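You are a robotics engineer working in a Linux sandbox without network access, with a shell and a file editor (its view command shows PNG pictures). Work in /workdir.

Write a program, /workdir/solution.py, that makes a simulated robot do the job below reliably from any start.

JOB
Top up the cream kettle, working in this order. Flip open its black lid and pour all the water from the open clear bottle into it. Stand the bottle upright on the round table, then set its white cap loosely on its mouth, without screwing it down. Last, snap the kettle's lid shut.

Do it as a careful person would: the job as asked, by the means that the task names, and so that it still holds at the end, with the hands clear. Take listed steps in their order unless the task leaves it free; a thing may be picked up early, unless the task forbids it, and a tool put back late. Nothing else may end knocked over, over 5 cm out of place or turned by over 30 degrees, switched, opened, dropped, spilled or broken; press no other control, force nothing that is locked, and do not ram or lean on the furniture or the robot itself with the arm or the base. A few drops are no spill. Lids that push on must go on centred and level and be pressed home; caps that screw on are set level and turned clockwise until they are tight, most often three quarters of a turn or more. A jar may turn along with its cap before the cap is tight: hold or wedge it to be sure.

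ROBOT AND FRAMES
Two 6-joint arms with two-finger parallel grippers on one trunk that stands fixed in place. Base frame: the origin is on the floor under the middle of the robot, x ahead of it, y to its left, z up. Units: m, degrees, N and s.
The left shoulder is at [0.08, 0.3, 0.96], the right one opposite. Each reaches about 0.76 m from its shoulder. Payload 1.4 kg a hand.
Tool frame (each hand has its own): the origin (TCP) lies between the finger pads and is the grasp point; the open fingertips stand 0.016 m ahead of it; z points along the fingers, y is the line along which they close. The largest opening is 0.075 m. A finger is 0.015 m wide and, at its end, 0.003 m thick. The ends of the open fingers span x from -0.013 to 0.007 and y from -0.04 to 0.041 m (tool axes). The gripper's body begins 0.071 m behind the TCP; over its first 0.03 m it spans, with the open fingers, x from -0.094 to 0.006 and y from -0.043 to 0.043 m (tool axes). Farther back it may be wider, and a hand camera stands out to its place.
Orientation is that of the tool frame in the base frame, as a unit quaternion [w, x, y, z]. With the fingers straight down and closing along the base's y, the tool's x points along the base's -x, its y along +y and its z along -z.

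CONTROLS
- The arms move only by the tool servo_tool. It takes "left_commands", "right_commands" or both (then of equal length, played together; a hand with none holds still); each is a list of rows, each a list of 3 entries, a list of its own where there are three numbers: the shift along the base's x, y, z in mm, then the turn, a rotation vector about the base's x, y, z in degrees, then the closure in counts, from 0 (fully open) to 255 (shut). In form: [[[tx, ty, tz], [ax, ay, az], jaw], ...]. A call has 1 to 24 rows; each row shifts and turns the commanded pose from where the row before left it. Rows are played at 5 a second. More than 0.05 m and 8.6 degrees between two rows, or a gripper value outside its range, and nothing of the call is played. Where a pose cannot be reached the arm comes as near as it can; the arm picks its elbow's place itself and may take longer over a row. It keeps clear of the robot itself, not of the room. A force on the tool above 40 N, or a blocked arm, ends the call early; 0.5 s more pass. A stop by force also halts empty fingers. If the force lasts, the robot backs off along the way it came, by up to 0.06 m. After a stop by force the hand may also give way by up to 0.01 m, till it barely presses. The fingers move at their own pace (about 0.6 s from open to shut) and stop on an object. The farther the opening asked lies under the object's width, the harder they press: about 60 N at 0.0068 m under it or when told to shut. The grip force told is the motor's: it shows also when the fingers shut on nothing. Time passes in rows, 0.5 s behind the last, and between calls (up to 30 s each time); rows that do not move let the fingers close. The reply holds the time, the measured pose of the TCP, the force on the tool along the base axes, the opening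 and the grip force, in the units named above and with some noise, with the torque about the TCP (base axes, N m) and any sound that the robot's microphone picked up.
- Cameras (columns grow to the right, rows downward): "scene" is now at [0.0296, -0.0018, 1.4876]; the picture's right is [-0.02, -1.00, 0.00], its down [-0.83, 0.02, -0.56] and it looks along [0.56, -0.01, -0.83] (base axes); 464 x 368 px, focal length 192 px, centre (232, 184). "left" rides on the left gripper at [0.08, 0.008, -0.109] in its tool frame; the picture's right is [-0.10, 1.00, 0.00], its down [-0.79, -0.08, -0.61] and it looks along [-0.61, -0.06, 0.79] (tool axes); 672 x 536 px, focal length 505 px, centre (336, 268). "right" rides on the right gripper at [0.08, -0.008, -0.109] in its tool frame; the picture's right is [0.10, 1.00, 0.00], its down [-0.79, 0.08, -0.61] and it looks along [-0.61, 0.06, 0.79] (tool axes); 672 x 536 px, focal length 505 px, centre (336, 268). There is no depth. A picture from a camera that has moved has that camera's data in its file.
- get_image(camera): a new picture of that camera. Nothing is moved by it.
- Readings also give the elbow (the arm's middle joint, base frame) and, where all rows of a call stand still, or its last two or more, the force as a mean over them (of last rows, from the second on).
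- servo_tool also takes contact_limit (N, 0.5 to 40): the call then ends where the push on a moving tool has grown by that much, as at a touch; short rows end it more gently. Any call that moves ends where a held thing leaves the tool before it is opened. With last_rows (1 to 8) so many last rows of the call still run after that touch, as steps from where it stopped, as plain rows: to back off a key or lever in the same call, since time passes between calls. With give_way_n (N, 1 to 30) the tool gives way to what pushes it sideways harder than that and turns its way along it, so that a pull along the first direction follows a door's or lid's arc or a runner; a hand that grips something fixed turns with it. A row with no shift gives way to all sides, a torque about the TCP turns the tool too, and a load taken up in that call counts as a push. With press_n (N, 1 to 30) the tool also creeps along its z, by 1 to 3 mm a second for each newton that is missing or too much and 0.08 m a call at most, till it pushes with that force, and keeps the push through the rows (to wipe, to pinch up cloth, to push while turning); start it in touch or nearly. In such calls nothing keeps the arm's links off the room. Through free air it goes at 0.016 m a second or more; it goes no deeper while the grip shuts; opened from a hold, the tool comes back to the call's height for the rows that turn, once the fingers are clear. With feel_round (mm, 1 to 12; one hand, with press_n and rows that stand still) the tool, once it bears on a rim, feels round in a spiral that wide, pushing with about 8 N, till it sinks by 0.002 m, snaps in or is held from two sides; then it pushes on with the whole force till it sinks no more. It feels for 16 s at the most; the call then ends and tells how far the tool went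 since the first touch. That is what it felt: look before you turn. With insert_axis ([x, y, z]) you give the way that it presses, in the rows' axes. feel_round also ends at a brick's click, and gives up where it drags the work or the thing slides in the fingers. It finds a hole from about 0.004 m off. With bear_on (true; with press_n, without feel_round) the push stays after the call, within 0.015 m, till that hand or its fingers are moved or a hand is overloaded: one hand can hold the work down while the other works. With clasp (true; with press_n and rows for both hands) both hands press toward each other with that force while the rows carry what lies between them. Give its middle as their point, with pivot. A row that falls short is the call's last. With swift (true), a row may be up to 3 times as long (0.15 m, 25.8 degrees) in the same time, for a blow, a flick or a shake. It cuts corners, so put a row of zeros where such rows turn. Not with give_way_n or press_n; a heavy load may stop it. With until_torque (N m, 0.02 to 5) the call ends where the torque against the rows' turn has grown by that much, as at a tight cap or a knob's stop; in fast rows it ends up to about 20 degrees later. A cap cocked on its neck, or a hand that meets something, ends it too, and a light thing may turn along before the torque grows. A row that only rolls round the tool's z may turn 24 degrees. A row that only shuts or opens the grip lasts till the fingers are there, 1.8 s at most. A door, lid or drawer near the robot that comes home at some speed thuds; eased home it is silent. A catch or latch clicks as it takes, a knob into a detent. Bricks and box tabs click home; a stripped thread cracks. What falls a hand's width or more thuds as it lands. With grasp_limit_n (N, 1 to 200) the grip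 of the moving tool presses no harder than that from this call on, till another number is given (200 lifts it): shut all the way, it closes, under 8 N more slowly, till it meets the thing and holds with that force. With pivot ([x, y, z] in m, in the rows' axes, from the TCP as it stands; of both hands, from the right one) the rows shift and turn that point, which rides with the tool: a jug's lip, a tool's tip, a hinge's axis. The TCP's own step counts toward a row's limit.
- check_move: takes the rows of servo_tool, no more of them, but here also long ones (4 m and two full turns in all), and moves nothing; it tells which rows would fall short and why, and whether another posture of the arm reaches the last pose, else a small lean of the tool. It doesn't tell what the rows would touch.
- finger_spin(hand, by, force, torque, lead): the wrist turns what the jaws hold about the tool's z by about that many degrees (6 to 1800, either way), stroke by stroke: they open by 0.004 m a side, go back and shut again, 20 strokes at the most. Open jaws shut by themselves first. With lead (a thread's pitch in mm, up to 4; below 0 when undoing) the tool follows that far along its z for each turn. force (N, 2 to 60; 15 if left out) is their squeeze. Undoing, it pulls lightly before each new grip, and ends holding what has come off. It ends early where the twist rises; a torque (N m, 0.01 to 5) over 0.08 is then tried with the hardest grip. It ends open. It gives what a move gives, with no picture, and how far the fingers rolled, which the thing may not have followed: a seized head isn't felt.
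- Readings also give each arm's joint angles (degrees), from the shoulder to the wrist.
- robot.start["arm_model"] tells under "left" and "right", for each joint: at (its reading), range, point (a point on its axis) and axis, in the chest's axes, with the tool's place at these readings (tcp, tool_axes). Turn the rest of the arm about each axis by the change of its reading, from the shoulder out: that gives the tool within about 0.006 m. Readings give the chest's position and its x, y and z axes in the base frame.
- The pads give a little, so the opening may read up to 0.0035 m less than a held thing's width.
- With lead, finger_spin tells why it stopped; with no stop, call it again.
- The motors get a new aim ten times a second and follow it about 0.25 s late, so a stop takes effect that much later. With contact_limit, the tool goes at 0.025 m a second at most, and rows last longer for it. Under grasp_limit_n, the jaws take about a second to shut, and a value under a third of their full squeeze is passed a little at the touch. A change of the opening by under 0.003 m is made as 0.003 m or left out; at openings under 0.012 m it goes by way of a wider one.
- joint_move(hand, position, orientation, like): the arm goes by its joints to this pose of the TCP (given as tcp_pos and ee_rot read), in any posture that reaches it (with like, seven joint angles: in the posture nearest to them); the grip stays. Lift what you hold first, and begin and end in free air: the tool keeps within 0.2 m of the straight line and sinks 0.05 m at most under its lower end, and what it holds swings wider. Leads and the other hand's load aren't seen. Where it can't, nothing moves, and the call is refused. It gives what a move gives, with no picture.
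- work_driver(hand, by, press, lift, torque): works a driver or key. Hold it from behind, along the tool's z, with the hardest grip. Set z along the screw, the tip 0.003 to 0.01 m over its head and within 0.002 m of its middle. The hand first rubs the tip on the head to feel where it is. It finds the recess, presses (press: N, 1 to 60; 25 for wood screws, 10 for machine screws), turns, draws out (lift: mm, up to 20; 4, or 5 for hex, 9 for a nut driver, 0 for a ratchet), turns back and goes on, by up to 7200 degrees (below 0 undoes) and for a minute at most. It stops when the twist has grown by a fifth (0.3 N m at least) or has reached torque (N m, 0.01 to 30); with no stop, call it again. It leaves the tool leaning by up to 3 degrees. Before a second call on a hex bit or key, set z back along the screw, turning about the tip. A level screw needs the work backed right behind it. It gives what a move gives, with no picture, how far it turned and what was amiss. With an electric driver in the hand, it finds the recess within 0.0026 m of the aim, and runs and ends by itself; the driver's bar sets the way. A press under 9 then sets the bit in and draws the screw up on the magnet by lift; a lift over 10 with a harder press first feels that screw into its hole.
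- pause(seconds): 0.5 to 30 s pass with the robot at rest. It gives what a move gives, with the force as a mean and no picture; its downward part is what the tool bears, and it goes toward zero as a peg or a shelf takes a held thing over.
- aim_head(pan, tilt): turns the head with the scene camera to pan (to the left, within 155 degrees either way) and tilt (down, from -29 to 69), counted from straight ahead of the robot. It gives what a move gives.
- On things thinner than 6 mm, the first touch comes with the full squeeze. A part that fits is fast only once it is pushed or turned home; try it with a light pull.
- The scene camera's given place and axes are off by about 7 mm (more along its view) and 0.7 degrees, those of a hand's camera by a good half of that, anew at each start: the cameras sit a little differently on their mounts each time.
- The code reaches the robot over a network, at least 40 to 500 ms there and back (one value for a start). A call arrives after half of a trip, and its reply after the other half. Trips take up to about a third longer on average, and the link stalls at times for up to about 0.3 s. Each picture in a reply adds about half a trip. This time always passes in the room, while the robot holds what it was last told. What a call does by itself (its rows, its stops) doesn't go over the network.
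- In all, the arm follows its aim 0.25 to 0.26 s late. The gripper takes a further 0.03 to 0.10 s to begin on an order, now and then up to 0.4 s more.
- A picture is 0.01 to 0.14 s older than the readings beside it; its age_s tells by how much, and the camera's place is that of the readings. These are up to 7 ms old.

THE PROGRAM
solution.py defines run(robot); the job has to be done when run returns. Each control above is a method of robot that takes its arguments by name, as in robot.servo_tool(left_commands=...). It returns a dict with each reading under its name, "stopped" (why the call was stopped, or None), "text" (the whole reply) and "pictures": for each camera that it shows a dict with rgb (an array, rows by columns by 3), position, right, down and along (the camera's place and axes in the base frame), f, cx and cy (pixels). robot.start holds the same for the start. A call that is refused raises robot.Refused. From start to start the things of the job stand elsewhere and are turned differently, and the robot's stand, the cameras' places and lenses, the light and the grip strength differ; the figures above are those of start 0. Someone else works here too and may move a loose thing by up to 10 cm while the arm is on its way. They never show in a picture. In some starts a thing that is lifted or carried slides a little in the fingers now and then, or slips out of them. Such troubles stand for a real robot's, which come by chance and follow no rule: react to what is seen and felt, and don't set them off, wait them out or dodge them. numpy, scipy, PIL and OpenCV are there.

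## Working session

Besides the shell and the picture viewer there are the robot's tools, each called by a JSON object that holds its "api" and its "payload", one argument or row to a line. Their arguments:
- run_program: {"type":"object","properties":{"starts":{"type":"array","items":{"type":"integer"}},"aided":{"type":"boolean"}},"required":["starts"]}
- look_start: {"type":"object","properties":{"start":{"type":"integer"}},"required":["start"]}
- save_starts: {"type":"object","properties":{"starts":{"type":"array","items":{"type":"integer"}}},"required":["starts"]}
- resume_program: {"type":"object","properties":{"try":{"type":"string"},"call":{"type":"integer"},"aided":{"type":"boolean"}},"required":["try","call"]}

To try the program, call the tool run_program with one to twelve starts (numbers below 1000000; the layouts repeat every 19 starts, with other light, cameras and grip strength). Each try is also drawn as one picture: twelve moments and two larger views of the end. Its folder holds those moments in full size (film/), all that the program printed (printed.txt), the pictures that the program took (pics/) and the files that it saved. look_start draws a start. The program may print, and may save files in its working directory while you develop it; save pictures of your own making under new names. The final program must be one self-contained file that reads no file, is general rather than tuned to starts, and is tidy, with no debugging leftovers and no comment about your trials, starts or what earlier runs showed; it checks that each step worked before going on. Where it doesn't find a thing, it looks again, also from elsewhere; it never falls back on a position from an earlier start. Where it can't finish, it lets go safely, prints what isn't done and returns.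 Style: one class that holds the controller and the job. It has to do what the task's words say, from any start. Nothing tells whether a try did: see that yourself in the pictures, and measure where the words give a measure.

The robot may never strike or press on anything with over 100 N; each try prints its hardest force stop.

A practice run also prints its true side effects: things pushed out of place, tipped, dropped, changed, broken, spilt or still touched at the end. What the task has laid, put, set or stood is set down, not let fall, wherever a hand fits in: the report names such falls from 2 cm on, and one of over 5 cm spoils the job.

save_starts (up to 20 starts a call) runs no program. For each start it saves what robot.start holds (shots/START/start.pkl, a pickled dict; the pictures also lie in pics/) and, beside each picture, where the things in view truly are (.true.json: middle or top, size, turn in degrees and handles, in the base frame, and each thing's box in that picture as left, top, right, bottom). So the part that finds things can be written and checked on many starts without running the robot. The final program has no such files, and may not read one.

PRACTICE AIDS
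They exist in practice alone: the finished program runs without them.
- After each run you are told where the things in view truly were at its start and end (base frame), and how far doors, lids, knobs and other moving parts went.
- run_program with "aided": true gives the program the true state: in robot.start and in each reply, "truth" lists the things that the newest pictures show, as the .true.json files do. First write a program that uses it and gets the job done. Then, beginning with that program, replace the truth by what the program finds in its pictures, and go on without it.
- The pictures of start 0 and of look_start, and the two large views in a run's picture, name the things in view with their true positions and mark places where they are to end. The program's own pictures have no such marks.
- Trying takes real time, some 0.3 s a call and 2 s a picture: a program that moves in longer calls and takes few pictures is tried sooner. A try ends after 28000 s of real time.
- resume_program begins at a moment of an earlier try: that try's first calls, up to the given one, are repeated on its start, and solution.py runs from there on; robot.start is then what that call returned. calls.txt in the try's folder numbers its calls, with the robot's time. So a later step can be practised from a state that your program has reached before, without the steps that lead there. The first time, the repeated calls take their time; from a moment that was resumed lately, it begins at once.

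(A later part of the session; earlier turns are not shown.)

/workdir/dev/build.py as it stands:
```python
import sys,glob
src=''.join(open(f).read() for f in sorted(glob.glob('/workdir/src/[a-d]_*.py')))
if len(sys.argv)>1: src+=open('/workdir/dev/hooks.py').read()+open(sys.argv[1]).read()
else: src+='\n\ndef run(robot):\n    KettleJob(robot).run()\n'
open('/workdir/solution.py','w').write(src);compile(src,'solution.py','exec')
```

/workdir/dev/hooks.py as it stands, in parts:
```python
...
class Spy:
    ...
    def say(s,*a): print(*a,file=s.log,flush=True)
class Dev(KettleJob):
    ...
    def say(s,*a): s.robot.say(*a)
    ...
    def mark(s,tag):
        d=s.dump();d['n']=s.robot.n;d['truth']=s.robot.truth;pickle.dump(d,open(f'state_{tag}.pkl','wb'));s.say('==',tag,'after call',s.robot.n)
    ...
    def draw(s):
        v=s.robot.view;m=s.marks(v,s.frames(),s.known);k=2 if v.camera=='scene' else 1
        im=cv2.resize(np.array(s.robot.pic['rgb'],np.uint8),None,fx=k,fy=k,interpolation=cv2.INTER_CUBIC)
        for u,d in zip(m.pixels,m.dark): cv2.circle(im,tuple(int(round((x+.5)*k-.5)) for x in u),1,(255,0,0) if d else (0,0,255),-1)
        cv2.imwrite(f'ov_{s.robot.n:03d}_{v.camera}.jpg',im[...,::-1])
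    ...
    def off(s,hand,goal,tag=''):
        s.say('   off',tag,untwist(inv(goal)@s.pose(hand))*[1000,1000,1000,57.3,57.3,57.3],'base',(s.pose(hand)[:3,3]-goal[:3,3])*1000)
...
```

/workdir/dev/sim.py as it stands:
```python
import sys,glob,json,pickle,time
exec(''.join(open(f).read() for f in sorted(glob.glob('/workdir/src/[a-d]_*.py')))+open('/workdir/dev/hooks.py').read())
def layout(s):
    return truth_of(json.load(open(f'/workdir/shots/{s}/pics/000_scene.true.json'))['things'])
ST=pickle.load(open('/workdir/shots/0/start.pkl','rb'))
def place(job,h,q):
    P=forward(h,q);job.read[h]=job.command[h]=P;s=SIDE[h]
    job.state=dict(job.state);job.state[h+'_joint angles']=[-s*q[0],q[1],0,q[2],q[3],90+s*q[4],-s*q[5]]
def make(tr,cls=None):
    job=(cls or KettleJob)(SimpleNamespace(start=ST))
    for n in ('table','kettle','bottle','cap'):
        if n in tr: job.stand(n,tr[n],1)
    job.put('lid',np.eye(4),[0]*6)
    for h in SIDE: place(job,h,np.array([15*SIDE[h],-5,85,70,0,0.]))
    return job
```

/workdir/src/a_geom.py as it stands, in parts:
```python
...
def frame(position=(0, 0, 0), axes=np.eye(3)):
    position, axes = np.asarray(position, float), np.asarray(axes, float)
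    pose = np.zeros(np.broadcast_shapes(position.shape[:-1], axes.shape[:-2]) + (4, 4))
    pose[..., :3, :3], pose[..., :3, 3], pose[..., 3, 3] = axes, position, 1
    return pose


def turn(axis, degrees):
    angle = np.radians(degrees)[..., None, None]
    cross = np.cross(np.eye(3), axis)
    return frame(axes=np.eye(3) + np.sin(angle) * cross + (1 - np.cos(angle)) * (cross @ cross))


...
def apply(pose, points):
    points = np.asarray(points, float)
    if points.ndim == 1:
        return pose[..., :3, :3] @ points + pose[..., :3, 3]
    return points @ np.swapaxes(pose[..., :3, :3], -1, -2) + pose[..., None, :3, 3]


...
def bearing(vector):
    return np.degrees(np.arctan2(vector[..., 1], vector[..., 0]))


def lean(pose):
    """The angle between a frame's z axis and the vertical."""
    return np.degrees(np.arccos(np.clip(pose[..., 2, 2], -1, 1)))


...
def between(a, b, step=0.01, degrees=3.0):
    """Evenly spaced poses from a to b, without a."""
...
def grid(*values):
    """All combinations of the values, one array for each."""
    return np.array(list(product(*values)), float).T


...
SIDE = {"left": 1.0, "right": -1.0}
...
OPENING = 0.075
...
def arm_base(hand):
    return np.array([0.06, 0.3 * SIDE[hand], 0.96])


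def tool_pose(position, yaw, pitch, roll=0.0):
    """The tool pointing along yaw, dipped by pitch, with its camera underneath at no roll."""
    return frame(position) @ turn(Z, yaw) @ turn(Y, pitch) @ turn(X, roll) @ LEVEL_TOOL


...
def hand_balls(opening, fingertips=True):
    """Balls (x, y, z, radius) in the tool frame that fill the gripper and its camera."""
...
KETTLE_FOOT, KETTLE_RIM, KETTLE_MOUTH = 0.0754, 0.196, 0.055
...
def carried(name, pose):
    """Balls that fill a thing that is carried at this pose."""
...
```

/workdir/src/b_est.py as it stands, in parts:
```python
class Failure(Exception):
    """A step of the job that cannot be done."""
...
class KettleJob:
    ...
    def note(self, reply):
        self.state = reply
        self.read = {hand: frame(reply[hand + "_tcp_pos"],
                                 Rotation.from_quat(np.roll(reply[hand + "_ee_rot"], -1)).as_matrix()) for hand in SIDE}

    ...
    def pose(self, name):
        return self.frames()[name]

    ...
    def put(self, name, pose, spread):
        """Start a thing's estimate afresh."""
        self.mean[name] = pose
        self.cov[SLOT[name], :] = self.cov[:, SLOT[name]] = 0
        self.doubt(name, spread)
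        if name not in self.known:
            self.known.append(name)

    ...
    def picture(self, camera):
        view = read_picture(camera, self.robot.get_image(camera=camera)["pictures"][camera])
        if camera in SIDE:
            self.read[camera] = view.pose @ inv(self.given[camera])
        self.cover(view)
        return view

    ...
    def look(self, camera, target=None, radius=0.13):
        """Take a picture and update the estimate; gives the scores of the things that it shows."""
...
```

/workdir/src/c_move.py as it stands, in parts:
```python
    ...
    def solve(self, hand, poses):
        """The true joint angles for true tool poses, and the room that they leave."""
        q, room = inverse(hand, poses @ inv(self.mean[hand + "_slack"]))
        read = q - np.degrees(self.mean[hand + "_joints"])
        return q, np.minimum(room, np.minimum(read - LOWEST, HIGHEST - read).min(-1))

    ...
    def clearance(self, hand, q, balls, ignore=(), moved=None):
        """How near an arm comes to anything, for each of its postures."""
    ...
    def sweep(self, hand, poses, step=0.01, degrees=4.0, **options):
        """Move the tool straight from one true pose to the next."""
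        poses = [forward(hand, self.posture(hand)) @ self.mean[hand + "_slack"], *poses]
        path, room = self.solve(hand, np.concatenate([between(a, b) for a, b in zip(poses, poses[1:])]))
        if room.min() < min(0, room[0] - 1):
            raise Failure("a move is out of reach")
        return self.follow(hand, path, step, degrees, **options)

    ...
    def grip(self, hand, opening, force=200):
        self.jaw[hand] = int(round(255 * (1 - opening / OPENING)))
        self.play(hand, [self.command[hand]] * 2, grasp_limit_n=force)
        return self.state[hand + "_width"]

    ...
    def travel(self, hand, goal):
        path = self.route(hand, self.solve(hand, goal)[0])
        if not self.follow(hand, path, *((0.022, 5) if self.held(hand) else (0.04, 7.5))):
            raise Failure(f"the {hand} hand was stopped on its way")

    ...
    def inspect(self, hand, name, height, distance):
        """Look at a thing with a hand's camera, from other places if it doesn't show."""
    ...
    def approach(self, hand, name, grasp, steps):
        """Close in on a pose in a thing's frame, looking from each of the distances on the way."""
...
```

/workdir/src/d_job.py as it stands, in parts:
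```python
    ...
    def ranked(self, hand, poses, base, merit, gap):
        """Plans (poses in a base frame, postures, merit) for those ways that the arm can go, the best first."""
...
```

```bash
cd /workdir && cat dev/mos.py && python3 dev/mos.py /tmp/m.png 2 1 runs/010_start5/ov_007_left.jpg runs/010_start5/ov_024_left.jpg runs/010_start5/ov_028_left.jpg runs/010_start5/ov_012_left.jpg; cat shots/0/pics/000_scene.true.json | head -120
```

```text
import sys,glob
from PIL import Image,ImageDraw
def mosaic(files,out,cols=3,scale=1.0,flip=True):
    w,h=int(672*scale),int(536*scale);rows=(len(files)+cols-1)//cols
    W=Image.new('RGB',(cols*w,rows*h))
    for i,f in enumerate(files):
        im=Image.open(f).convert('RGB')
        if flip and 'scene' not in f and 'film' not in f: im=im.rotate(180)
        im=im.resize((w,h),Image.BICUBIC);ImageDraw.Draw(im).text((4,4),f.split('/')[-1] if len(set(x.split('/')[1] for x in files))==1 else f.split('/')[1]+' '+f.split('/')[-1],fill=(255,0,0))
        W.paste(im,((i%cols)*w,(i//cols)*h))
    W.save(out)
if __name__=='__main__':
    mosaic(sys.argv[4:],sys.argv[1],int(sys.argv[2]),float(sys.argv[3]))
{"time_s": 0.0, "things": [{"name": "kettle lid", "centre": [0.533, 0.156, 0.919], "handles": [[0.518, 0.159, 0.942]], "moves": "turns", "axis": [0.25, 0.97, 0.0], "pivot": [0.59, 0.141, 0.919], "now": -0.0, "shut_open": [0.0, 82.0], "box": [176, 149, 207, 172]}, {"name": "berry squeeze bottle", "centre": [0.57, -0.023, 0.807], "size": [0.062, 0.062, 0.175], "yaw": -56.0, "tilt": 0, "foot_top_z": [0.72, 0.895], "box": [229, 155, 244, 187]}, {"name": "kettle", "centre": [0.56, 0.148, 0.818], "size": [0.219, 0.156, 0.196], "yaw": -14.0, "tilt": 0, "foot_top_z": [0.72, 0.916], "handles": [[0.651, 0.125, 0.833]], "box": [176, 144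, 215, 203]}, {"name": "second bistro table top", "top": [0.58, -0.05, 0.72], "size": [0.404, 0.404], "yaw": 0.0}, {"name": "berry squeeze bottle cap", "centre": [0.42, -0.086, 0.745], "size": [0.055, 0.054, 0.05], "yaw": 0.0, "tilt": 0, "foot_top_z": [0.72, 0.77], "box": [244, 202, 257, 215]}, {"name": "kettle switch", "centre": [0.56, 0.049, 0.742], "handles": [[0.561, 0.044, 0.746]], "moves": "turns", "axis": [0.96, 0.27, 0.0], "pivot": [0.549, 0.086, 0.742], "now": -0.0, "shut_open": [0.0, 14.0], "box": [214, 179, 225, 184]}]}
```

View /tmp/m.png

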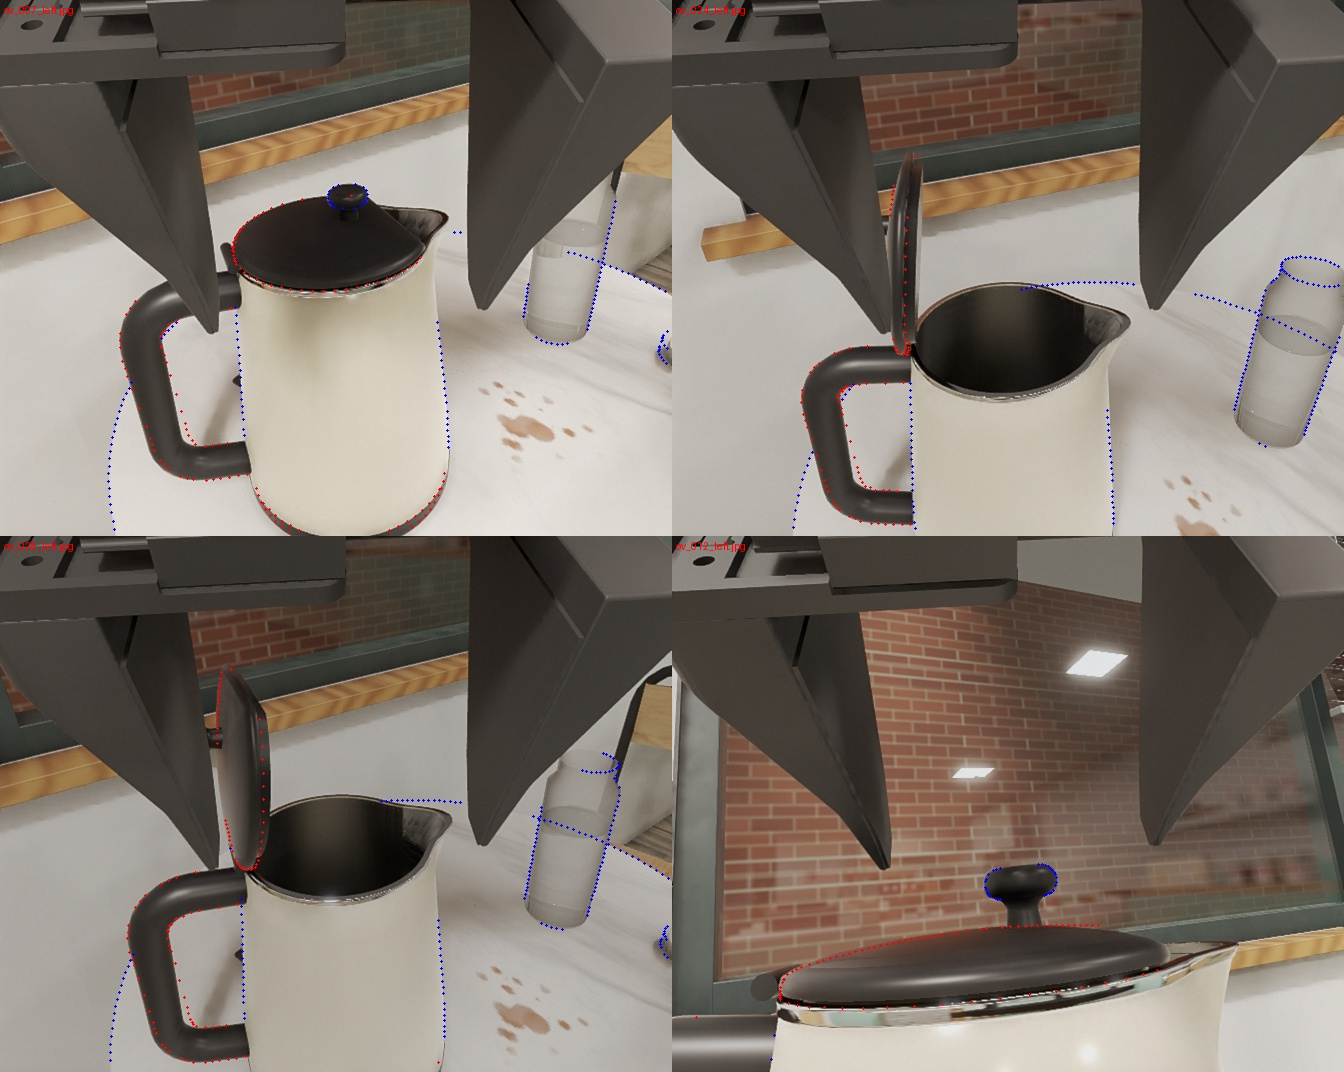

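```bash
cd /workdir && cat > dev/p4.py <<'EOF'
from sim import *
def pour_plans(self, hand, grasp, last):
    kettle = self.pose("kettle")
    tilts = np.array([0, 35, 60, 85, (85 + last) / 2, last])
    back = np.interp(tilts, (0, 35, 85), (0.085, 0.028, 0.018))
    high = np.interp(tilts, (0, 35, 85), (0.08, 0.062, 0.032))
    share = np.clip((tilts - 35) / (last - 35), 0, 1)
    yaw, spin, swing, roll = (v[:, None] for v in grid(range(-75, 76, 15), (-130, -110, -90, -70, -50, 50, 70, 90, 110, 130), (-40, -20, 0, 20, 40), (-40, -20, 0, 20, 40)))
    heading = bearing(kettle[:3, 3] - arm_base(hand)) + yaw - spin + swing * share
    bottles = (frame(kettle[:3, 3]) @ turn(Z, heading) @ frame(np.outer(KETTLE_RIM + high, Z) - np.outer(back, X)) @ turn(Y, tilts)
               @ frame((-MOUTH_RADIUS, 0, -BOTTLE_HEIGHT)) @ turn(Z, spin + roll * share - bearing(grasp[:3, 2])))
    balls = np.vstack([hand_balls(2 * BOTTLE_RADIUS), carried("bottle", inv(grasp))])
    return self.ranked(hand, bottles @ grasp, kettle, -(np.abs(swing) + np.abs(roll) + np.abs(yaw) / 3)[:, 0] / 300,
                       lambda q: self.clearance(hand, q, balls, ["bottle"]).min(1) / 0.018)
if __name__=='__main__':
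  for s in range(19):
    tr=layout(s);job=make(tr);job.put('lid',turn(Y,82),[0]*6);t=time.time();o=[]
    for h in SIDE:
        for p in (12,28):
            r=[]
            for last in (115,125,135):
                pl=pour_plans(job,h,tool_pose((0,0,.11),0,p),last);r.append(round(float(pl[0].merit),1) if pl else 0)
            o.append((h[0],p,r))
    print(s,round(bearing(tr['kettle'][:2,0])),tr['kettle'][:2,3],tr['bottle'][:2,3],*o,'%.1fs'%(time.time()-t))
EOF
cd dev && python3 p4.py
```

```text
0 -14 [0.53  0.156] [ 0.57  -0.023] ('l', 12, [0, 0, 0]) ('l', 28, [0, 0, 0]) ('r', 12, [0, 0, 0]) ('r', 28, [0, 0, 0]) 1.1s
1 74 [0.552 0.067] [ 0.668 -0.191] ('l', 12, [0, 0, 0]) ('l', 28, [0, 0, 0]) ('r', 12, [0, 0, 0]) ('r', 28, [0, 0, 0]) 0.9s
2 93 [0.506 0.125] [ 0.606 -0.153] ('l', 12, [0, 0, 0]) ('l', 28, [0, 0, 0]) ('r', 12, [0, 0, 0]) ('r', 28, [0, 0, 0]) 1.1s
3 101 [0.677 0.08 ] [ 0.714 -0.067] ('l', 12, [0, 0, 0]) ('l', 28, [0, 0, 0]) ('r', 12, [0, 0, 0]) ('r', 28, [0, 0, 0]) 0.4s
4 -118 [0.477 0.116] [ 0.462 -0.149] ('l', 12, [0, 0, 0]) ('l', 28, [0, 0, 0]) ('r', 12, [0, 0, 0]) ('r', 28, [0, 0, 0]) 1.2s
5 73 [0.55  0.129] [ 0.538 -0.138] ('l', 12, [0, 0, 0]) ('l', 28, [0, 0, 0]) ('r', 12, [0, 0, 0]) ('r', 28, [0, 0, 0]) 1.0s
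6 27 [0.492 0.013] [ 0.598 -0.184] ('l', 12, [0, 0, 0]) ('l', 28, [0, 0, 0]) ('r', 12, [0, 0, 0]) ('r', 28, [0, 0, 0]) 1.0s
7 16 [0.491 0.056] [ 0.609 -0.19 ] ('l', 12, [0, 0, 0]) ('l', 28, [0, 0, 0]) ('r', 12, [0, 0, 0]) ('r', 28, [0, 0, 0]) 1.1s
8 -92 [0.684 0.157] [0.528 0.024] ('l', 12, [0, 0, 0]) ('l', 28, [0, 0, 0]) ('r', 12, [0, 0, 0]) ('r', 28, [0, 0, 0]) 0.3s
9 50 [0.482 0.11 ] [ 0.584 -0.083] ('l', 12, [0, 0, 0]) ('l', 28, [0, 0, 0]) ('r', 12, [0, 0, 0]) ('r', 28, [0, 0, 0]) 1.2s
10 67 [0.571 0.158] [ 0.559 -0.043] ('l', 12, [0, 0, 0]) ('l', 28, [0, 0, 0]) ('r', 12, [0, 0, 0]) ('r', 28, [0, 0, 0]) 0.7s
11 -66 [0.612 0.053] [ 0.43  -0.082] ('l', 12, [0, 0, 0]) ('l', 28, [0, 0, 0]) ('r', 12, [0, 0, 0]) ('r', 28, [0, 0, 0]) 0.8s
12 -34 [0.599 0.182] [ 0.728 -0.192] ('l', 12, [0, 0, 0]) ('l', 28, [0, 0, 0]) ('r', 12, [0, 0, 0]) ('r', 28, [0, 0, 0]) 0.4s
13 16 [0.651 0.028] [ 0.415 -0.26 ] ('l', 12, [0, 0, 0]) ('l', 28, [0, 0, 0]) ('r', 12, [0, 0, 0]) ('r', 28, [0, 0, 0]) 0.5s
14 139 [0.542 0.117] [ 0.454 -0.062] ('l', 12, [0, 0, 0]) ('l', 28, [0, 0, 0]) ('r', 12, [0, 0, 0]) ('r', 28, [0, 0, 0]) 1.0s
15 -79 [0.641 0.084] [0.487 0.008] ('l', 12, [0, 0, 0]) ('l', 28, [0, 0, 0]) ('r', 12, [0, 0, 0]) ('r', 28, [0, 0, 0]) 0.5s
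16 5 [0.546 0.205] [0.544 0.052] ('l', 12, [0, 0, 0]) ('l', 28, [0, 0, 0]) ('r', 12, [0, 0, 0]) ('r', 28, [0, 0, 0]) 0.6s
17 -86 [0.553 0.087] [ 0.721 -0.138] ('l', 12, [0, 0, 0]) ('l', 28, [0, 0, 0]) ('r', 12, [0, 0, 0]) ('r', 28, [0, 0, 0]) 0.9s
18 102 [0.529 0.138] [ 0.582 -0.02 ] ('l', 12, [0, 0, 0]) ('l', 28, [0, 0, 0]) ('r', 12, [0, 0, 0]) ('r', 28, [0, 0, 0]) 1.0s
```

```bash
cd /workdir/dev && cat > /tmp/d1.py <<'EOF'
import sys;sys.path.insert(0,'/workdir/dev')
from p4 import *
tr=layout(5);job=make(tr);job.put('lid',turn(Y,82),[0]*6)
def ranked(hand,poses,base,merit,gap):
    q,room=job.solve(hand,poses);print((room>3).mean(0),(room.min(1)>3).sum())
    u=room.min(1)>3
    if u.any():
        g=job.clearance(hand,q[u],np.vstack([hand_balls(.0616),carried('bottle',inv(G))]),['bottle']);print(g.max(0),g.min(1).max())
job.ranked=ranked
G=tool_pose((0,0,.11),0,12)
for h in SIDE:
  for last in (105,115,125):pour_plans(job,h,G,last)
EOF
python3 /tmp/d1.py
```

```text
[0.873 0.782 0.551 0.381 0.345 0.289] 654
[0.01  0.    0.011 0.019 0.014 0.006] -0.002292919095965608
[0.873 0.782 0.551 0.394 0.315 0.189] 430
[ 0.01   0.     0.011  0.019  0.002 -0.014] -0.013720072462906118
[0.873 0.782 0.553 0.398 0.291 0.092] 220
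[ 0.01   0.     0.009  0.019 -0.003 -0.016] -0.015957207985362973
[0.655 0.673 0.559 0.399 0.353 0.294] 564
[0.01  0.    0.014 0.022 0.025 0.018] 0.00040032923928489794
[0.655 0.673 0.566 0.417 0.337 0.175] 312
[0.01  0.    0.014 0.022 0.021 0.008] 0.00040032923928489794
[0.655 0.673 0.568 0.429 0.314 0.071] 114
[ 0.01   0.     0.014  0.022  0.018 -0.001] -0.0014309965492197863
```

```bash
cd /workdir/dev && python3 - <<'EOF'
s=open('p4.py').read()
s=s.replace("tilts = np.array([0, 35, 60, 85, (85 + last) / 2, last])","tilts = np.array([0, 35, 50, 85, (85 + last) / 2, last])")
s=s.replace("np.interp(tilts, (0, 35, 85), (0.085, 0.028, 0.018))","np.interp(tilts, (0, 35, 50, 85), (0.1, 0.045, 0.028, 0.018))")
s=s.replace("np.interp(tilts, (0, 35, 85), (0.08, 0.062, 0.032))","np.interp(tilts, (0, 35, 50, 85, 125), (0.08, 0.07, 0.06, 0.035, 0.055))")
s=s.replace("for p in (12,28):","for p,z in ((12,.11),(28,.11),(8,.095),(20,.09)):").replace("(0,0,.11),0,p","(0,0,z),0,p").replace("o.append((h[0],p,r))","o.append(h[0]+str(r))")
open('p4.py','w').write(s)
EOF
python3 p4.py
```

```text
0 -14 [0.53  0.156] [ 0.57  -0.023] l[2.6, 2.6, 2.5] l[1.7, 0, 0] l[3.0, 3.0, 2.8] l[2.6, 2.1, 1.3] r[0, 0, 0] r[0, 0, 0] r[2.0, 1.5, 0] r[0, 0, 0] 2.3s
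1 74 [0.552 0.067] [ 0.668 -0.191] l[0, 0, 0] l[0, 0, 0] l[1.2, 0, 0] l[0.9, 0, 0] r[2.2, 2.0, 1.4] r[1.3, 0, 0] r[2.9, 2.4, 1.9] r[1.9, 1.5, 0] 2.4s
2 93 [0.506 0.125] [ 0.606 -0.153] l[0, 0, 0] l[0, 0, 0] l[1.3, 0, 0] l[0.9, 0, 0] r[1.5, 0, 0] r[0, 0, 0] r[2.7, 2.1, 1.2] r[1.1, 0.8, 0] 2.9s
3 101 [0.677 0.08 ] [ 0.714 -0.067] l[0, 0, 0] l[0, 0, 0] l[1.2, 0, 0] l[0, 0, 0] r[0, 0, 0] r[0, 0, 0] r[1.1, 0, 0] r[0, 0, 0] 0.9s
4 -118 [0.477 0.116] [ 0.462 -0.149] l[0, 0, 0] l[0, 0, 0] l[1.8, 0, 0] l[0, 0, 0] r[0, 0, 0] r[0, 0, 0] r[0, 0, 0] r[0, 0, 0] 2.8s
5 73 [0.55  0.129] [ 0.538 -0.138] l[0, 0, 0] l[0, 0, 0] l[1.9, 0, 0] l[0.7, 0, 0] r[2.3, 1.7, 0] r[0, 0, 0] r[3.0, 2.3, 1.6] r[2.1, 1.2, 0] 2.1s
6 27 [0.492 0.013] [ 0.598 -0.184] l[0, 0, 0] l[0, 0, 0] l[2.3, 2.0, 0] l[1.1, 0.9, 0] r[2.6, 2.6, 2.6] r[1.6, 1.0, 0] r[3.0, 3.0, 2.8] r[2.7, 2.3, 1.6] 2.2s
7 16 [0.491 0.056] [ 0.609 -0.19 ] l[2.1, 1.5, 1.2] l[0, 0, 0] l[2.7, 2.0, 1.4] l[1.6, 0.8, 0] r[2.5, 2.4, 1.9] r[1.6, 1.4, 0.8] r[3.0, 2.8, 2.4] r[2.7, 2.3, 1.7] 2.7s
8 -92 [0.684 0.157] [0.528 0.024] l[0, 0, 0] l[0, 0, 0] l[1.9, 0, 0] l[0, 0, 0] r[0, 0, 0] r[0, 0, 0] r[0, 0, 0] r[0, 0, 0] 0.7s
9 50 [0.482 0.11 ] [ 0.584 -0.083] l[0, 0, 0] l[0, 0, 0] l[2.1, 1.7, 0] l[0.7, 0, 0] r[2.6, 2.6, 2.5] r[1.6, 0.7, 0] r[3.0, 3.0, 2.7] r[2.7, 2.2, 1.2] 2.7s
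10 67 [0.571 0.158] [ 0.559 -0.043] l[0, 0, 0] l[0, 0, 0] l[2.2, 1.6, 0] l[0.7, 0, 0] r[2.4, 1.4, 0] r[0, 0, 0] r[2.8, 2.3, 0] r[1.9, 0, 0] 1.6s
11 -66 [0.612 0.053] [ 0.43  -0.082] l[2.1, 1.6, 1.3] l[0, 0, 0] l[2.8, 2.1, 1.7] l[1.6, 1.2, 0] r[0, 0, 0] r[0, 0, 0] r[1.2, 0, 0] r[0.9, 0, 0] 1.7s
12 -34 [0.599 0.182] [ 0.728 -0.192] l[2.5, 2.5, 2.0] l[1.7, 1.5, 0.8] l[3.0, 2.9, 2.5] l[2.7, 2.4, 1.7] r[0, 0, 0] r[0, 0, 0] r[1.5, 0, 0] r[0, 0, 0] 1.0s
13 16 [0.651 0.028] [ 0.415 -0.26 ] l[1.9, 1.1, 0] l[0, 0, 0] l[2.7, 1.9, 0.9] l[1.5, 0, 0] r[2.4, 1.8, 0] r[1.3, 0, 0] r[2.9, 2.4, 0] r[2.5, 0, 0] 1.2s
14 139 [0.542 0.117] [ 0.454 -0.062] l[0, 0, 0] l[0, 0, 0] l[0, 0, 0] l[0, 0, 0] r[0, 0, 0] r[0, 0, 0] r[1.2, 0, 0] r[0.9, 0, 0] 2.4s
15 -79 [0.641 0.084] [0.487 0.008] l[0, 0, 0] l[0, 0, 0] l[2.2, 2.0, 0] l[0.6, 0.8, 0] r[0, 0, 0] r[0, 0, 0] r[1.2, 0, 0] r[0, 0, 0] 1.2s
16 5 [0.546 0.205] [0.544 0.052] l[2.6, 2.5, 2.5] l[1.7, 1.6, 0] l[3.0, 3.0, 2.6] l[2.7, 2.4, 1.9] r[1.7, 0, 0] r[0, 0, 0] r[2.1, 1.1, 0] r[1.0, 0, 0] 1.4s
17 -86 [0.553 0.087] [ 0.721 -0.138] l[0, 0, 0] l[0, 0, 0] l[2.2, 1.9, 0] l[1.1, 0.9, 0] r[0, 0, 0] r[0, 0, 0] r[1.3, 0, 0] r[0, 0, 0] 2.2s
18 102 [0.529 0.138] [ 0.582 -0.02 ] l[0, 0, 0] l[0, 0, 0] l[1.2, 0, 0] l[1.1, 0, 0] r[0, 0, 0] r[0, 0, 0] r[2.1, 1.9, 0] r[0, 0, 0] 2.5s
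```

```bash
cd /workdir && cat >> src/d_job.py <<'EOF'

    # ------------------------------------------------------------ the bottle

    def take(self, hand, name, force, widths):
        """Shut the fingers on a thing, which then rides with the hand."""
        width = self.grip(hand, 0, force)
        if not widths[0] < width < widths[1]:
            raise Failure(f"the {name} is not between the fingers")
        hold = inv(self.pose(hand)) @ self.pose(name)
        hold[1, 3] -= apply(hold, [0, 0, -hold[:3, 3] @ hold[:3, 2]])[1]
        self.holder[name] = hand
        self.put(name, hold, (2, 2, 2, 1.5, 1.5, 0))

    def pour_plans(self, hand, grasp, last):
        """Ways to tip the bottle, held at a grasp in its frame, with its lip over the kettle's mouth."""
        kettle = self.pose("kettle")
        tilts = np.array([0, 35, 50, 85, (85 + last) / 2, last])
        back = np.interp(tilts, (0, 35, 50, 85), (0.1, 0.045, 0.028, 0.018))
        high = np.interp(tilts, (0, 35, 50, 85, 125), (0.08, 0.07, 0.06, 0.035, 0.055))
        share = np.clip((tilts - 35) / (last - 35), 0, 1)
        yaw, spin, swing, roll = grid(range(-75, 76, 15), (-130, -110, -90, -70, -50, 50, 70, 90, 110, 130),
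                                      (-40, -20, 0, 20, 40), (-40, -20, 0, 20, 40))[..., None]
        heading = bearing(kettle[:3, 3] - arm_base(hand)) + yaw - spin + swing * share
        bottles = (frame(kettle[:3, 3]) @ turn(Z, heading) @ frame(np.outer(KETTLE_RIM + high, Z) - np.outer(back, X))
                   @ turn(Y, tilts) @ frame((-MOUTH_RADIUS, 0, -BOTTLE_HEIGHT))
                   @ turn(Z, spin + roll * share - bearing(grasp[:3, 2])))
        balls = np.vstack([hand_balls(2 * BOTTLE_RADIUS), carried("bottle", inv(grasp))])
        return self.ranked(hand, bottles @ grasp, kettle, -(np.abs(swing) + np.abs(roll) + np.abs(yaw) / 3)[:, 0] / 300,
                           lambda q: self.clearance(hand, q, balls, ["bottle"]).min(1) / 0.018)

    def side_plans(self, hand, place, grasp):
        """Ways to come up to a bottle that stands at a place, to grasp it from the side and to lift it."""
        yaw = np.arange(-75.0, 76, 5)
        grasps = frame(place[:3, 3]) @ turn(Z, bearing(place[:3, 3] - arm_base(hand)) + yaw - bearing(grasp[:3, 2])) @ grasp
        poses = np.stack([frame(0.02 * Z) @ grasps @ frame(-0.075 * Z), grasps @ frame(-0.04 * Z), grasps,
                          frame(0.05 * Z) @ grasps], 1)
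        return self.ranked(hand, poses, place, -np.abs(yaw) / 200,
                           lambda q: self.clearance(hand, q, hand_balls(OPENING), ["bottle"]).min(1) / 0.015)
EOF
cat > dev/x5.py <<'EOF'

def run(robot):
    j=Dev(robot,'010_start5/state_open');h='right'
    j.inspect(h,'bottle',.09,.33)
    G=tool_pose((0,0,.1),0,10)
    pl=j.side_plans(h,j.pose('bottle'),G)[0];j.say('side',pl.merit,pl.q)
    j.approach(h,'bottle',pl.poses[2],(.09,.05))
    j.take(h,'bottle',25,(.05,.066))
    j.look(h,'bottle')
    j.sweep(h,[frame(.06*Z)@j.pose(h)],.01)
    j.look(h,'bottle');j.mark('lift')
    G=inv(j.mean['bottle']);j.say('grasp',G)
    pl=j.pour_plans(h,G,130)[0];j.say('pour',pl.merit,pl.q)
    K=j.pose('kettle')
    j.travel(h,K@pl.poses[0]);j.look(h,'kettle');j.look(h,'bottle')
    K=j.pose('kettle')
    j.mark('over')
    for i in range(1,6):
        a,b=K@pl.poses[i-1],K@pl.poses[i]
        mids=between(a,b,1,12)
        for m in mids[-1:] if i==1 else mids:
            j.sweep(h,[m],.01,2.5);j.note(robot.pause(seconds=2) if 0 else j.robot.pause(seconds=2))
            j.off(h,m);j.say('tilt',lean(j.pose('bottle')),[ (t['name'],t.get('tilt'),t.get('centre')) for t in j.robot.truth.values() if t['name']=='berry squeeze bottle'])
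            j.picture(h);j.draw()
    j.picture('scene');j.draw();j.mark('poured')
    j.sweep(h,K@pl.poses[-2::-1],.02,6)
    j.look(h,'bottle');j.look('scene');j.mark('back')
EOF
python3 dev/build.py dev/x5.py; cat runs/010_start5/calls.txt | sed -n 20,45p
```

```text
20 35.9 s servo_tool
21 37.9 s servo_tool
22 39.1 s servo_tool
23 43.0 s servo_tool
24 43.1 s get_image
25 46.4 s servo_tool
26 46.5 s get_image
27 50.1 s servo_tool
28 50.2 s get_image
29 52.8 s servo_tool
30 54.9 s servo_tool
31 56.1 s servo_tool
32 60.5 s servo_tool
33 61.9 s servo_tool
34 63.8 s servo_tool
35 63.9 s get_image
```

{"api": "resume_program", "payload": {
  "try": "010_start5",
  "call": 26,
  "aided": true
}}

```text
start 5: the program ran to its end; ended at 127 s after 50 calls; force stops 0; side effects: berry squeeze is still touched; picture: runs/011_start5/film.png
truly, at the start (base frame, m): kettle lid middle [0.551, 0.132, 0.919], turned to -0.0 degrees (shut 0.0, open 82.0); berry squeeze bottle middle [0.538, -0.138, 0.807], turned -5.0 degrees; kettle middle [0.559, 0.159, 0.818], turned 73.0 degrees; second bistro table top top [0.58, 0.0, 0.72], turned 0.0 degrees; berry squeeze bottle cap middle [0.42, -0.186, 0.745], turned 0.0 degrees; kettle switch middle [0.659, 0.153, 0.742], turned to -0.0 degrees (shut 0.0, open 14.0)
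truly, at the end (base frame, m): kettle lid middle [0.565, 0.18, 0.976], turned to 81.8 degrees (shut 0.0, open 82.0); berry squeeze bottle middle [0.43, 0.14, 0.902], turned 51.0 degrees; kettle middle [0.559, 0.159, 0.818], turned 73.0 degrees; second bistro table top top [0.58, 0.0, 0.72], turned 0.0 degrees; kettle switch middle [0.659, 0.153, 0.742], turned to 0.0 degrees (shut 0.0, open 14.0)
truly, parts that move: kettle lid turns from 0 (shut) to 82 (open) degrees: -0 at the start, -0 to 82 on the way, 81.8 at the end; kettle switch turns from 0 (shut) to 14 (open) degrees: -0 at the start, -0 to -0 on the way, 0 at the end
```

```bash
cd /workdir && cut -c1-330 runs/011_start5/trace.txt; ls runs/011_start5
```

```text
#27 t49.0 servo_tool right n9 p[ 0.414 -0.218  0.95 ] F[ 4.1 -0.7  3. ] T[-0.05  0.11  0.02] w0.0751 g0.0   
#28 pic right
   look right ('bottle',) table:0.65 kettle:0.91 bottle:0.69 | jump right 8.6/2.6 | err kettle[-5.  1.  0.] bottle[-7.  2.  0.] cap[-2.  1.  0.] lid 82.2 82.0
side 1.9220340038686696 [[ 40.228  32.776 140.767 -67.884 -49.961  12.105]
 [ 35.764  41.518 134.371 -71.507 -45.649  10.382]
 [ 31.36   45.671 126.834 -69.126 -41.374   8.926]
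 [ 31.36   35.005 128.037 -59.663 -41.374   8.926]]
#29 t53.0 servo_tool right n12 p[ 0.448 -0.117  0.846] F[ 0.3  0.1 -1.4] T[ 0.07 -0.06 -0.02] w0.0751 g0.1   
#30 pic right
   look right ('bottle',) bottle:0.63 | jump right 6.6/1.1 table 1.5/0.0 kettle 1.1/0.2 lid 1.6/0.2 bottle 2.2/0.0 cap 1.8/0.0 | err kettle[-4.  2.  0.] bottle[-5.  3.  0.] cap[-1.  1.  0.] lid 82.3 82.0
#31 t55.2 servo_tool right n6 p[ 0.481 -0.127  0.844] F[-3.3 -1.2  3. ] T[ 0.03  0.01 -0.07] w0.0751 g0.1   
   off before [-2.777 -0.609 -2.198 -0.016 -0.35   0.593] base [-1.766 -0.284  3.116]
#32 t56.2 servo_tool right n2 p[ 0.484 -0.126  0.842] F[-2.3 -1.6  2.4] T[ 0.01 -0.05 -0.04] w0.0751 g0.0   
   off after [-1.076  0.618  0.819  0.173 -0.056  0.263] base [1.091 0.422 0.917]
#33 pic right
   look right ('bottle',) bottle:0.64 | jump | err kettle[-5.  1.  0.] bottle[-5.  2.  0.] cap[-1.  1.  0.] lid 82.3 82.0
#34 t59.0 servo_tool right n9 p[ 0.532 -0.135  0.834] F[-3.9 -1.8  3. ] T[ 0.1  -0.06 -0.03] w0.0751 g0.0   
   off before [-2.835  1.558  0.543  0.248 -0.105  0.405] base [1.3   1.339 2.698]
#35 t60.0 servo_tool right n2 p[ 0.531 -0.136  0.83 ] F[-0.7  0.4  2.1] T[0.02 0.04 0.  ] w0.0751 g0.1   
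   off after [ 1.298  0.063  0.758  0.061  0.045 -0.505] base [ 0.524 -0.035 -1.41 ]
#36 t61.8 servo_tool right n2 p[ 0.532 -0.136  0.83 ] F[-0.7 -0.5  1.7] T[ 0.01 -0.03 -0.02] w0.0612 g21.3   
#37 pic right
   look right ('bottle',) bottle:0.44 | jump right 1.0/0.1 bottle 2.4/1.8 | err kettle[-5.  1.  0.] bottle[-6.  5. -1.] cap[-1.  1.  0.] lid 82.3 82.0
#38 t64.4 servo_tool right n8 p[ 0.524 -0.141  0.855] F[ 2.2  2.  -6.3] T[ 0.08 -0.13 -0.03] w0.0612 g20.8   
#39 pic right
   look right ('bottle',) bottle:0.44 | jump right 2.5/0.3 bottle 2.4/0.4 | err kettle[-5.  1.  0.] bottle[-13.  -0.   5.] cap[-1.  1.  0.] lid 82.3 82.0
== lift after call 39
grasp [[ 0.164  0.128 -0.978 -0.002]
 [ 0.059 -0.991 -0.12  -0.001]
 [-0.985 -0.038 -0.17   0.098]
 [ 0.     0.     0.     1.   ]]
pour 2.118873976004492 [[ 54.645  34.492 112.817 -47.514 -12.864   0.214]
 [ 46.385  33.163  91.624  -4.708   5.111  25.545]
 [ 41.937  37.608  80.506   7.902  17.993  33.073]
 [ 34.84   51.119  57.671  26.103  45.2    52.442]
 [ 31.827  58.92   43.961  30.454  59.995  71.474]
 [ 29.873  60.644  48.271   7.474  70.092 106.252]]
#40 t69.2 servo_tool right n18 p[0.417 0.138 0.899] F[-3.6 -4.9 -2.6] T[ 0.19 -0.08  0.01] w0.0612 g21.1   
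#41 pic right
   look right ('kettle',)  | jump right 1.8/0.2 bottle 1.9/0.2 | err kettle[-5.  1.  0.] bottle[-9. -2. 10.] cap[-1.  1.  0.] lid 82.3 82.0
#42 pic right
   look right ('bottle',)  | jump | err kettle[-5.  1.  0.] bottle[-9. -2. 10.] cap[-1.  1.  0.] lid 82.3 82.0
== over after call 42
#43 t74.3 servo_tool right n16 p[0.433 0.139 0.915] F[-8.5 -6.7 -3. ] T[ 0.05 -0.25 -0.04] w0.0612 g21.2   
#44 t76.9 pause right n0 p[0.433 0.139 0.916] F[-3.4 -3.7 -3.3] T[ 0.03 -0.15  0.01] w0.0612 g21.3   
   off  [ 28.687 -17.359   2.1     2.01    4.302  -1.614] base [ -7.856 -12.904 -30.008]
tilt 36.52522245120936 [('berry squeeze bottle', 35, [0.427, 0.129, 0.894])]
#45 pic right
#46 t78.9 servo_tool right n6 p[0.437 0.141 0.921] F[-5.9 -4.8 -4.7] T[ 0.07 -0.19  0.01] w0.0612 g20.5   
#47 t81.5 pause right n0 p[0.437 0.141 0.921] F[-4.6 -3.4 -3.6] T[ 0.04 -0.22  0.  ] w0.0612 g20.4   
   off  [ 24.775 -18.064   3.597   2.504   3.25   -1.44 ] base [ -7.455 -11.219 -27.778]
tilt 43.18669103734356 [('berry squeeze bottle', 42, [0.43, 0.13, 0.901])]
#48 pic right
#49 t83.5 servo_tool right n6 p[0.442 0.141 0.925] F[-5.3 -5.7 -4.3] T[ 0.   -0.25 -0.05] w0.0612 g21.0   
#50 t86.1 pause right n0 p[0.442 0.141 0.925] F[-5.1 -4.6 -3. ] T[ 0.05 -0.21 -0.05] w0.0612 g20.7   
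   off  [ 20.773 -20.821   4.783   2.771   2.764  -1.052] base [ -5.774 -11.169 -27.015]
tilt 50.50898500082161 [('berry squeeze bottle', 49, [0.434, 0.13, 0.908])]
#51 pic right
#52 t88.3 servo_tool right n7 p[0.446 0.142 0.933] F[-8.  -4.5 -3.2] T[ 0.04 -0.24 -0.05] w0.0612 g20.5   
#53 t90.9 pause right n0 p[0.446 0.142 0.933] F[-6.3 -3.5 -3.7] T[-0.03 -0.28 -0.04] w0.0612 g20.7   
   off  [ 13.849 -23.574   5.766   3.009   1.696  -0.758] base [ -3.339 -10.235 -25.785]
tilt 61.57019950258063 [('berry squeeze bottle', 60, [0.437, 0.132, 0.919])]
#54 pic right
#55 t93.2 servo_tool right n7 p[0.45  0.144 0.941] F[-9.2 -5.9 -4.9] T[ 0.01 -0.24 -0.11] w0.0612 g20.7   
#56 t95.7 pause right n0 p[0.45  0.144 0.941] F[-7.8 -4.  -3.8] T[ 0.02 -0.24 -0.05] w0.0612 g20.7   
   off  [  6.934 -24.339   6.068   3.057   0.58   -0.974] base [ -1.27   -8.632 -24.519]
tilt 72.3543271122236 [('berry squeeze bottle', 71, [0.441, 0.134, 0.93])]
#57 pic right
#58 t97.9 servo_tool right n7 p[0.453 0.147 0.95 ] F[-5.2 -2.3 -2.8] T[-0.09 -0.12 -0.07] w0.0612 g20.6   
#59 t100.5 pause right n0 p[0.453 0.147 0.95 ] F[-6.6 -3.1 -3.2] T[-0.11 -0.18 -0.02] w0.0609 g20.3   
   off  [  0.551 -21.443   6.01    2.664  -0.186  -0.552] base [  0.331  -5.465 -21.593]
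tilt 83.99719666380413 [('berry squeeze bottle', 82, [0.444, 0.137, 0.943])]
#60 pic right
#61 t102.7 servo_tool right n7 p[0.458 0.149 0.98 ] F[-7.1 -4.7 -2.6] T[-0.04 -0.13 -0.06] w0.0609 g22.4   
#62 t105.5 pause right n0 p[0.459 0.15  0.983] F[-7.2 -2.9 -1.7] T[-0.05 -0.11 -0.06] w0.0609 g20.7   
   off  [-2.37  -8.519  1.716  0.672 -0.167 -1.586] base [ 1.119 -2.121 -8.682]
tilt 94.67238646693733 [('berry squeeze bottle', 93, [0.451, 0.139, 0.979])]
#63 pic right
#64 t108.2 servo_tool right n7 p[0.464 0.15  1.008] F[-7.7 -4.6 -2.2] T[ 0.   -0.04 -0.06] w0.0605 g22.9   
#65 t110.9 pause right n0 p[0.464 0.15  1.008] F[-7.1 -3.3 -1.6] T[-0.05 -0.05 -0.06] w0.0605 g22.8   
   off  [-1.625 -3.863  0.214  0.25  -0.288 -1.248] base [ 0.358 -1.19  -4.008]
tilt 106.22190657089729 [('berry squeeze bottle', 105, [0.457, 0.14, 1.006])]
#66 pic right
#67 t113.0 servo_tool right n7 p[0.474 0.149 1.024] F[-7.9 -3.  -0.3] T[-0.02 -0.16 -0.04] w0.0605 g22.4   
#68 t115.6 pause right n0 p[0.474 0.149 1.025] F[-5.2 -1.7 -0.9] T[-0.02 -0.08 -0.02] w0.0605 g22.8   
   off  [-1.487 -2.414  0.021 -0.03  -0.164 -1.744] base [ 0.161 -0.666 -2.751]
tilt 117.10256666634993 [('berry squeeze bottle', 115, [0.469, 0.138, 1.025])]
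#69 pic right
#70 t117.8 servo_tool right n7 p[0.485 0.148 1.034] F[3.5 3.1 0.1] T[-0.03 -0.03 -0.02] w0.0605 g21.6   
#71 t120.4 pause right n0 p[0.485 0.148 1.034] F[2.2 1.7 0.3] T[-0.02 -0.01 -0.02] w0.0605 g22.3   
   off  [-7.871 -6.867  0.905 -0.05  -0.169 -0.671] base [  1.522  -0.335 -10.368]
tilt 129.33013298394113 [('berry squeeze bottle', 128, [0.483, 0.137, 1.034])]
#72 pic right
#73 pic scene
== poured after call 73
#74 t126.2 servo_tool right n24 p[0.424 0.149 0.929] F[ 0.4 -0.1  2.1] T[-0.02  0.08  0.04] w0.0602 g22.5   
#75 pic right
   look right ('bottle',) kettle:0.51 lid:0.65 | jump right 5.4/0.4 table 1.0/0.0 lid 3.1/0.8 bottle 5.6/0.4 cap 1.0/0.0 | err kettle[-5.  0.  0.] bottle[-2.  2.  4.] cap[-2. -0.  0.] lid 81.5 81.8
#76 pic scene
   look scene () table:0.85 kettle:0.91 lid:0.49 | jump | err kettle[-6.  1.  0.] bottle[-3.  2.  4.] cap[-2.  0.  0.] lid 81.6 81.8
== back after call 76
calls.txt
film
film.png
ov_028_right.jpg
ov_030_right.jpg
ov_033_right.jpg
ov_037_right.jpg
ov_039_right.jpg
ov_041_right.jpg
ov_042_right.jpg
ov_045_right.jpg
ov_048_right.jpg
ov_051_right.jpg
ov_054_right.jpg
ov_057_right.jpg
ov_060_right.jpg
ov_063_right.jpg
ov_066_right.jpg
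ov_069_right.jpg
ov_072_right.jpg
ov_073_scene.jpg
ov_075_right.jpg
ov_076_scene.jpg
pics
printed.txt
snap_028.pkl
snap_030.pkl
snap_033.pkl
snap_037.pkl
snap_039.pkl
snap_041.pkl
snap_042.pkl
snap_045.pkl
snap_048.pkl
snap_051.pkl
snap_054.pkl
snap_057.pkl
snap_060.pkl
snap_063.pkl
snap_066.pkl
snap_069.pkl
snap_072.pkl
snap_073.pkl
snap_075.pkl
snap_076.pkl
solution.py
state_back.pkl
state_lift.pkl
state_over.pkl
state_poured.pkl
trace.txt
```

View /workdir/runs/011_start5/film.png

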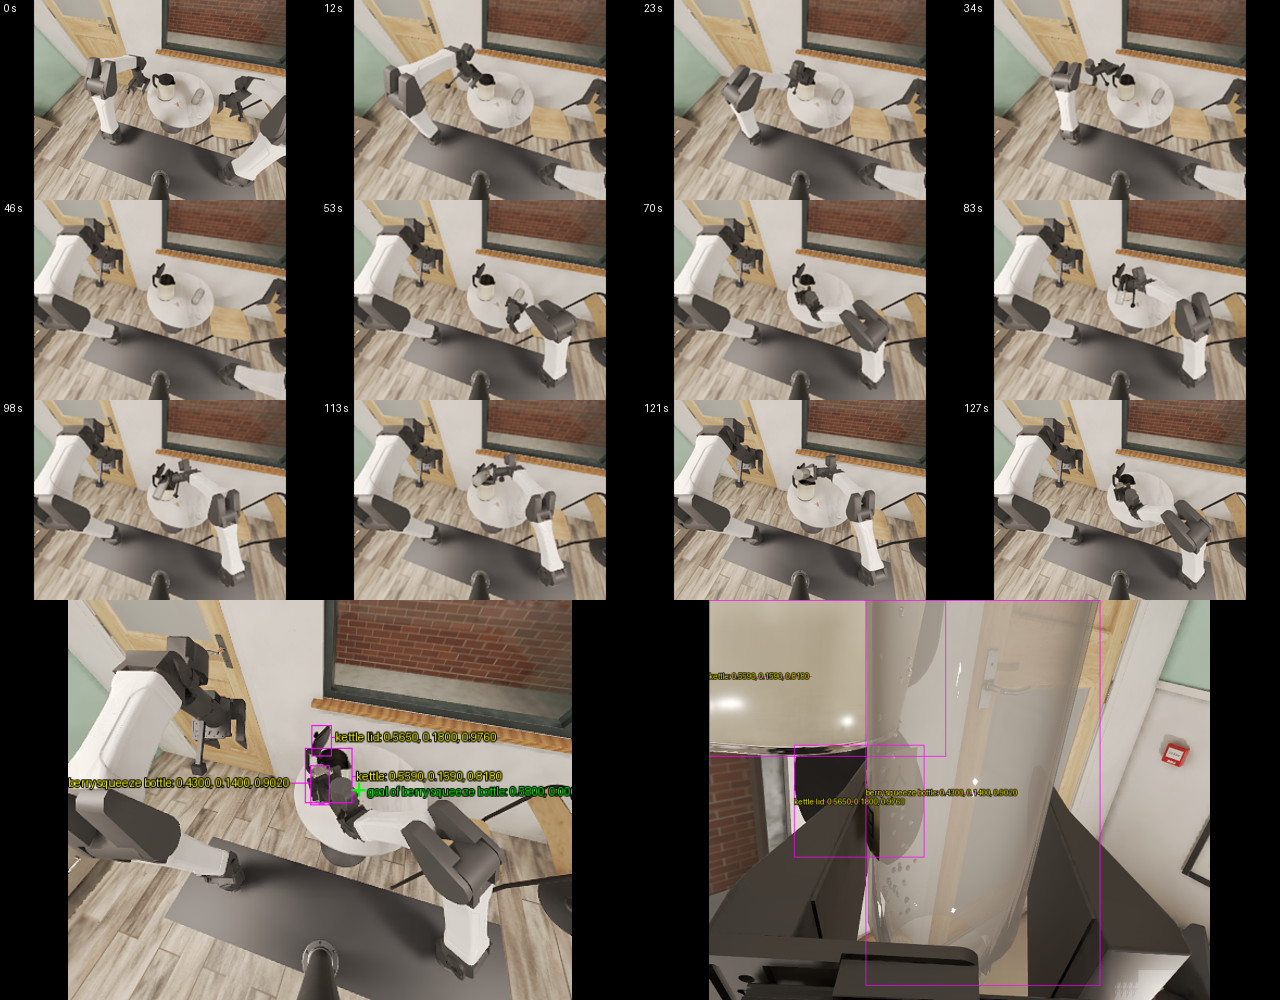

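```bash
cd /workdir/runs/011_start5 && ls pics/*.png | tr '\n' ' '; cd /workdir; python3 dev/mos.py /tmp/m.png 3 .75 $(ls runs/011_start5/ov_0{37,41,45,54,57,60,63,66,69}_right.jpg)
```

```text
pics/035_scene.png pics/037_right.png pics/040_right.png pics/043_right.png pics/048_right.png pics/051_right.png pics/053_right.png pics/054_right.png pics/059_right.png pics/062_right.png pics/066_right.png pics/070_right.png pics/073_right.png pics/077_right.png pics/081_right.png pics/084_right.png pics/088_right.png pics/092_right.png pics/093_scene.png pics/095_right.png pics/096_scene.png 
```

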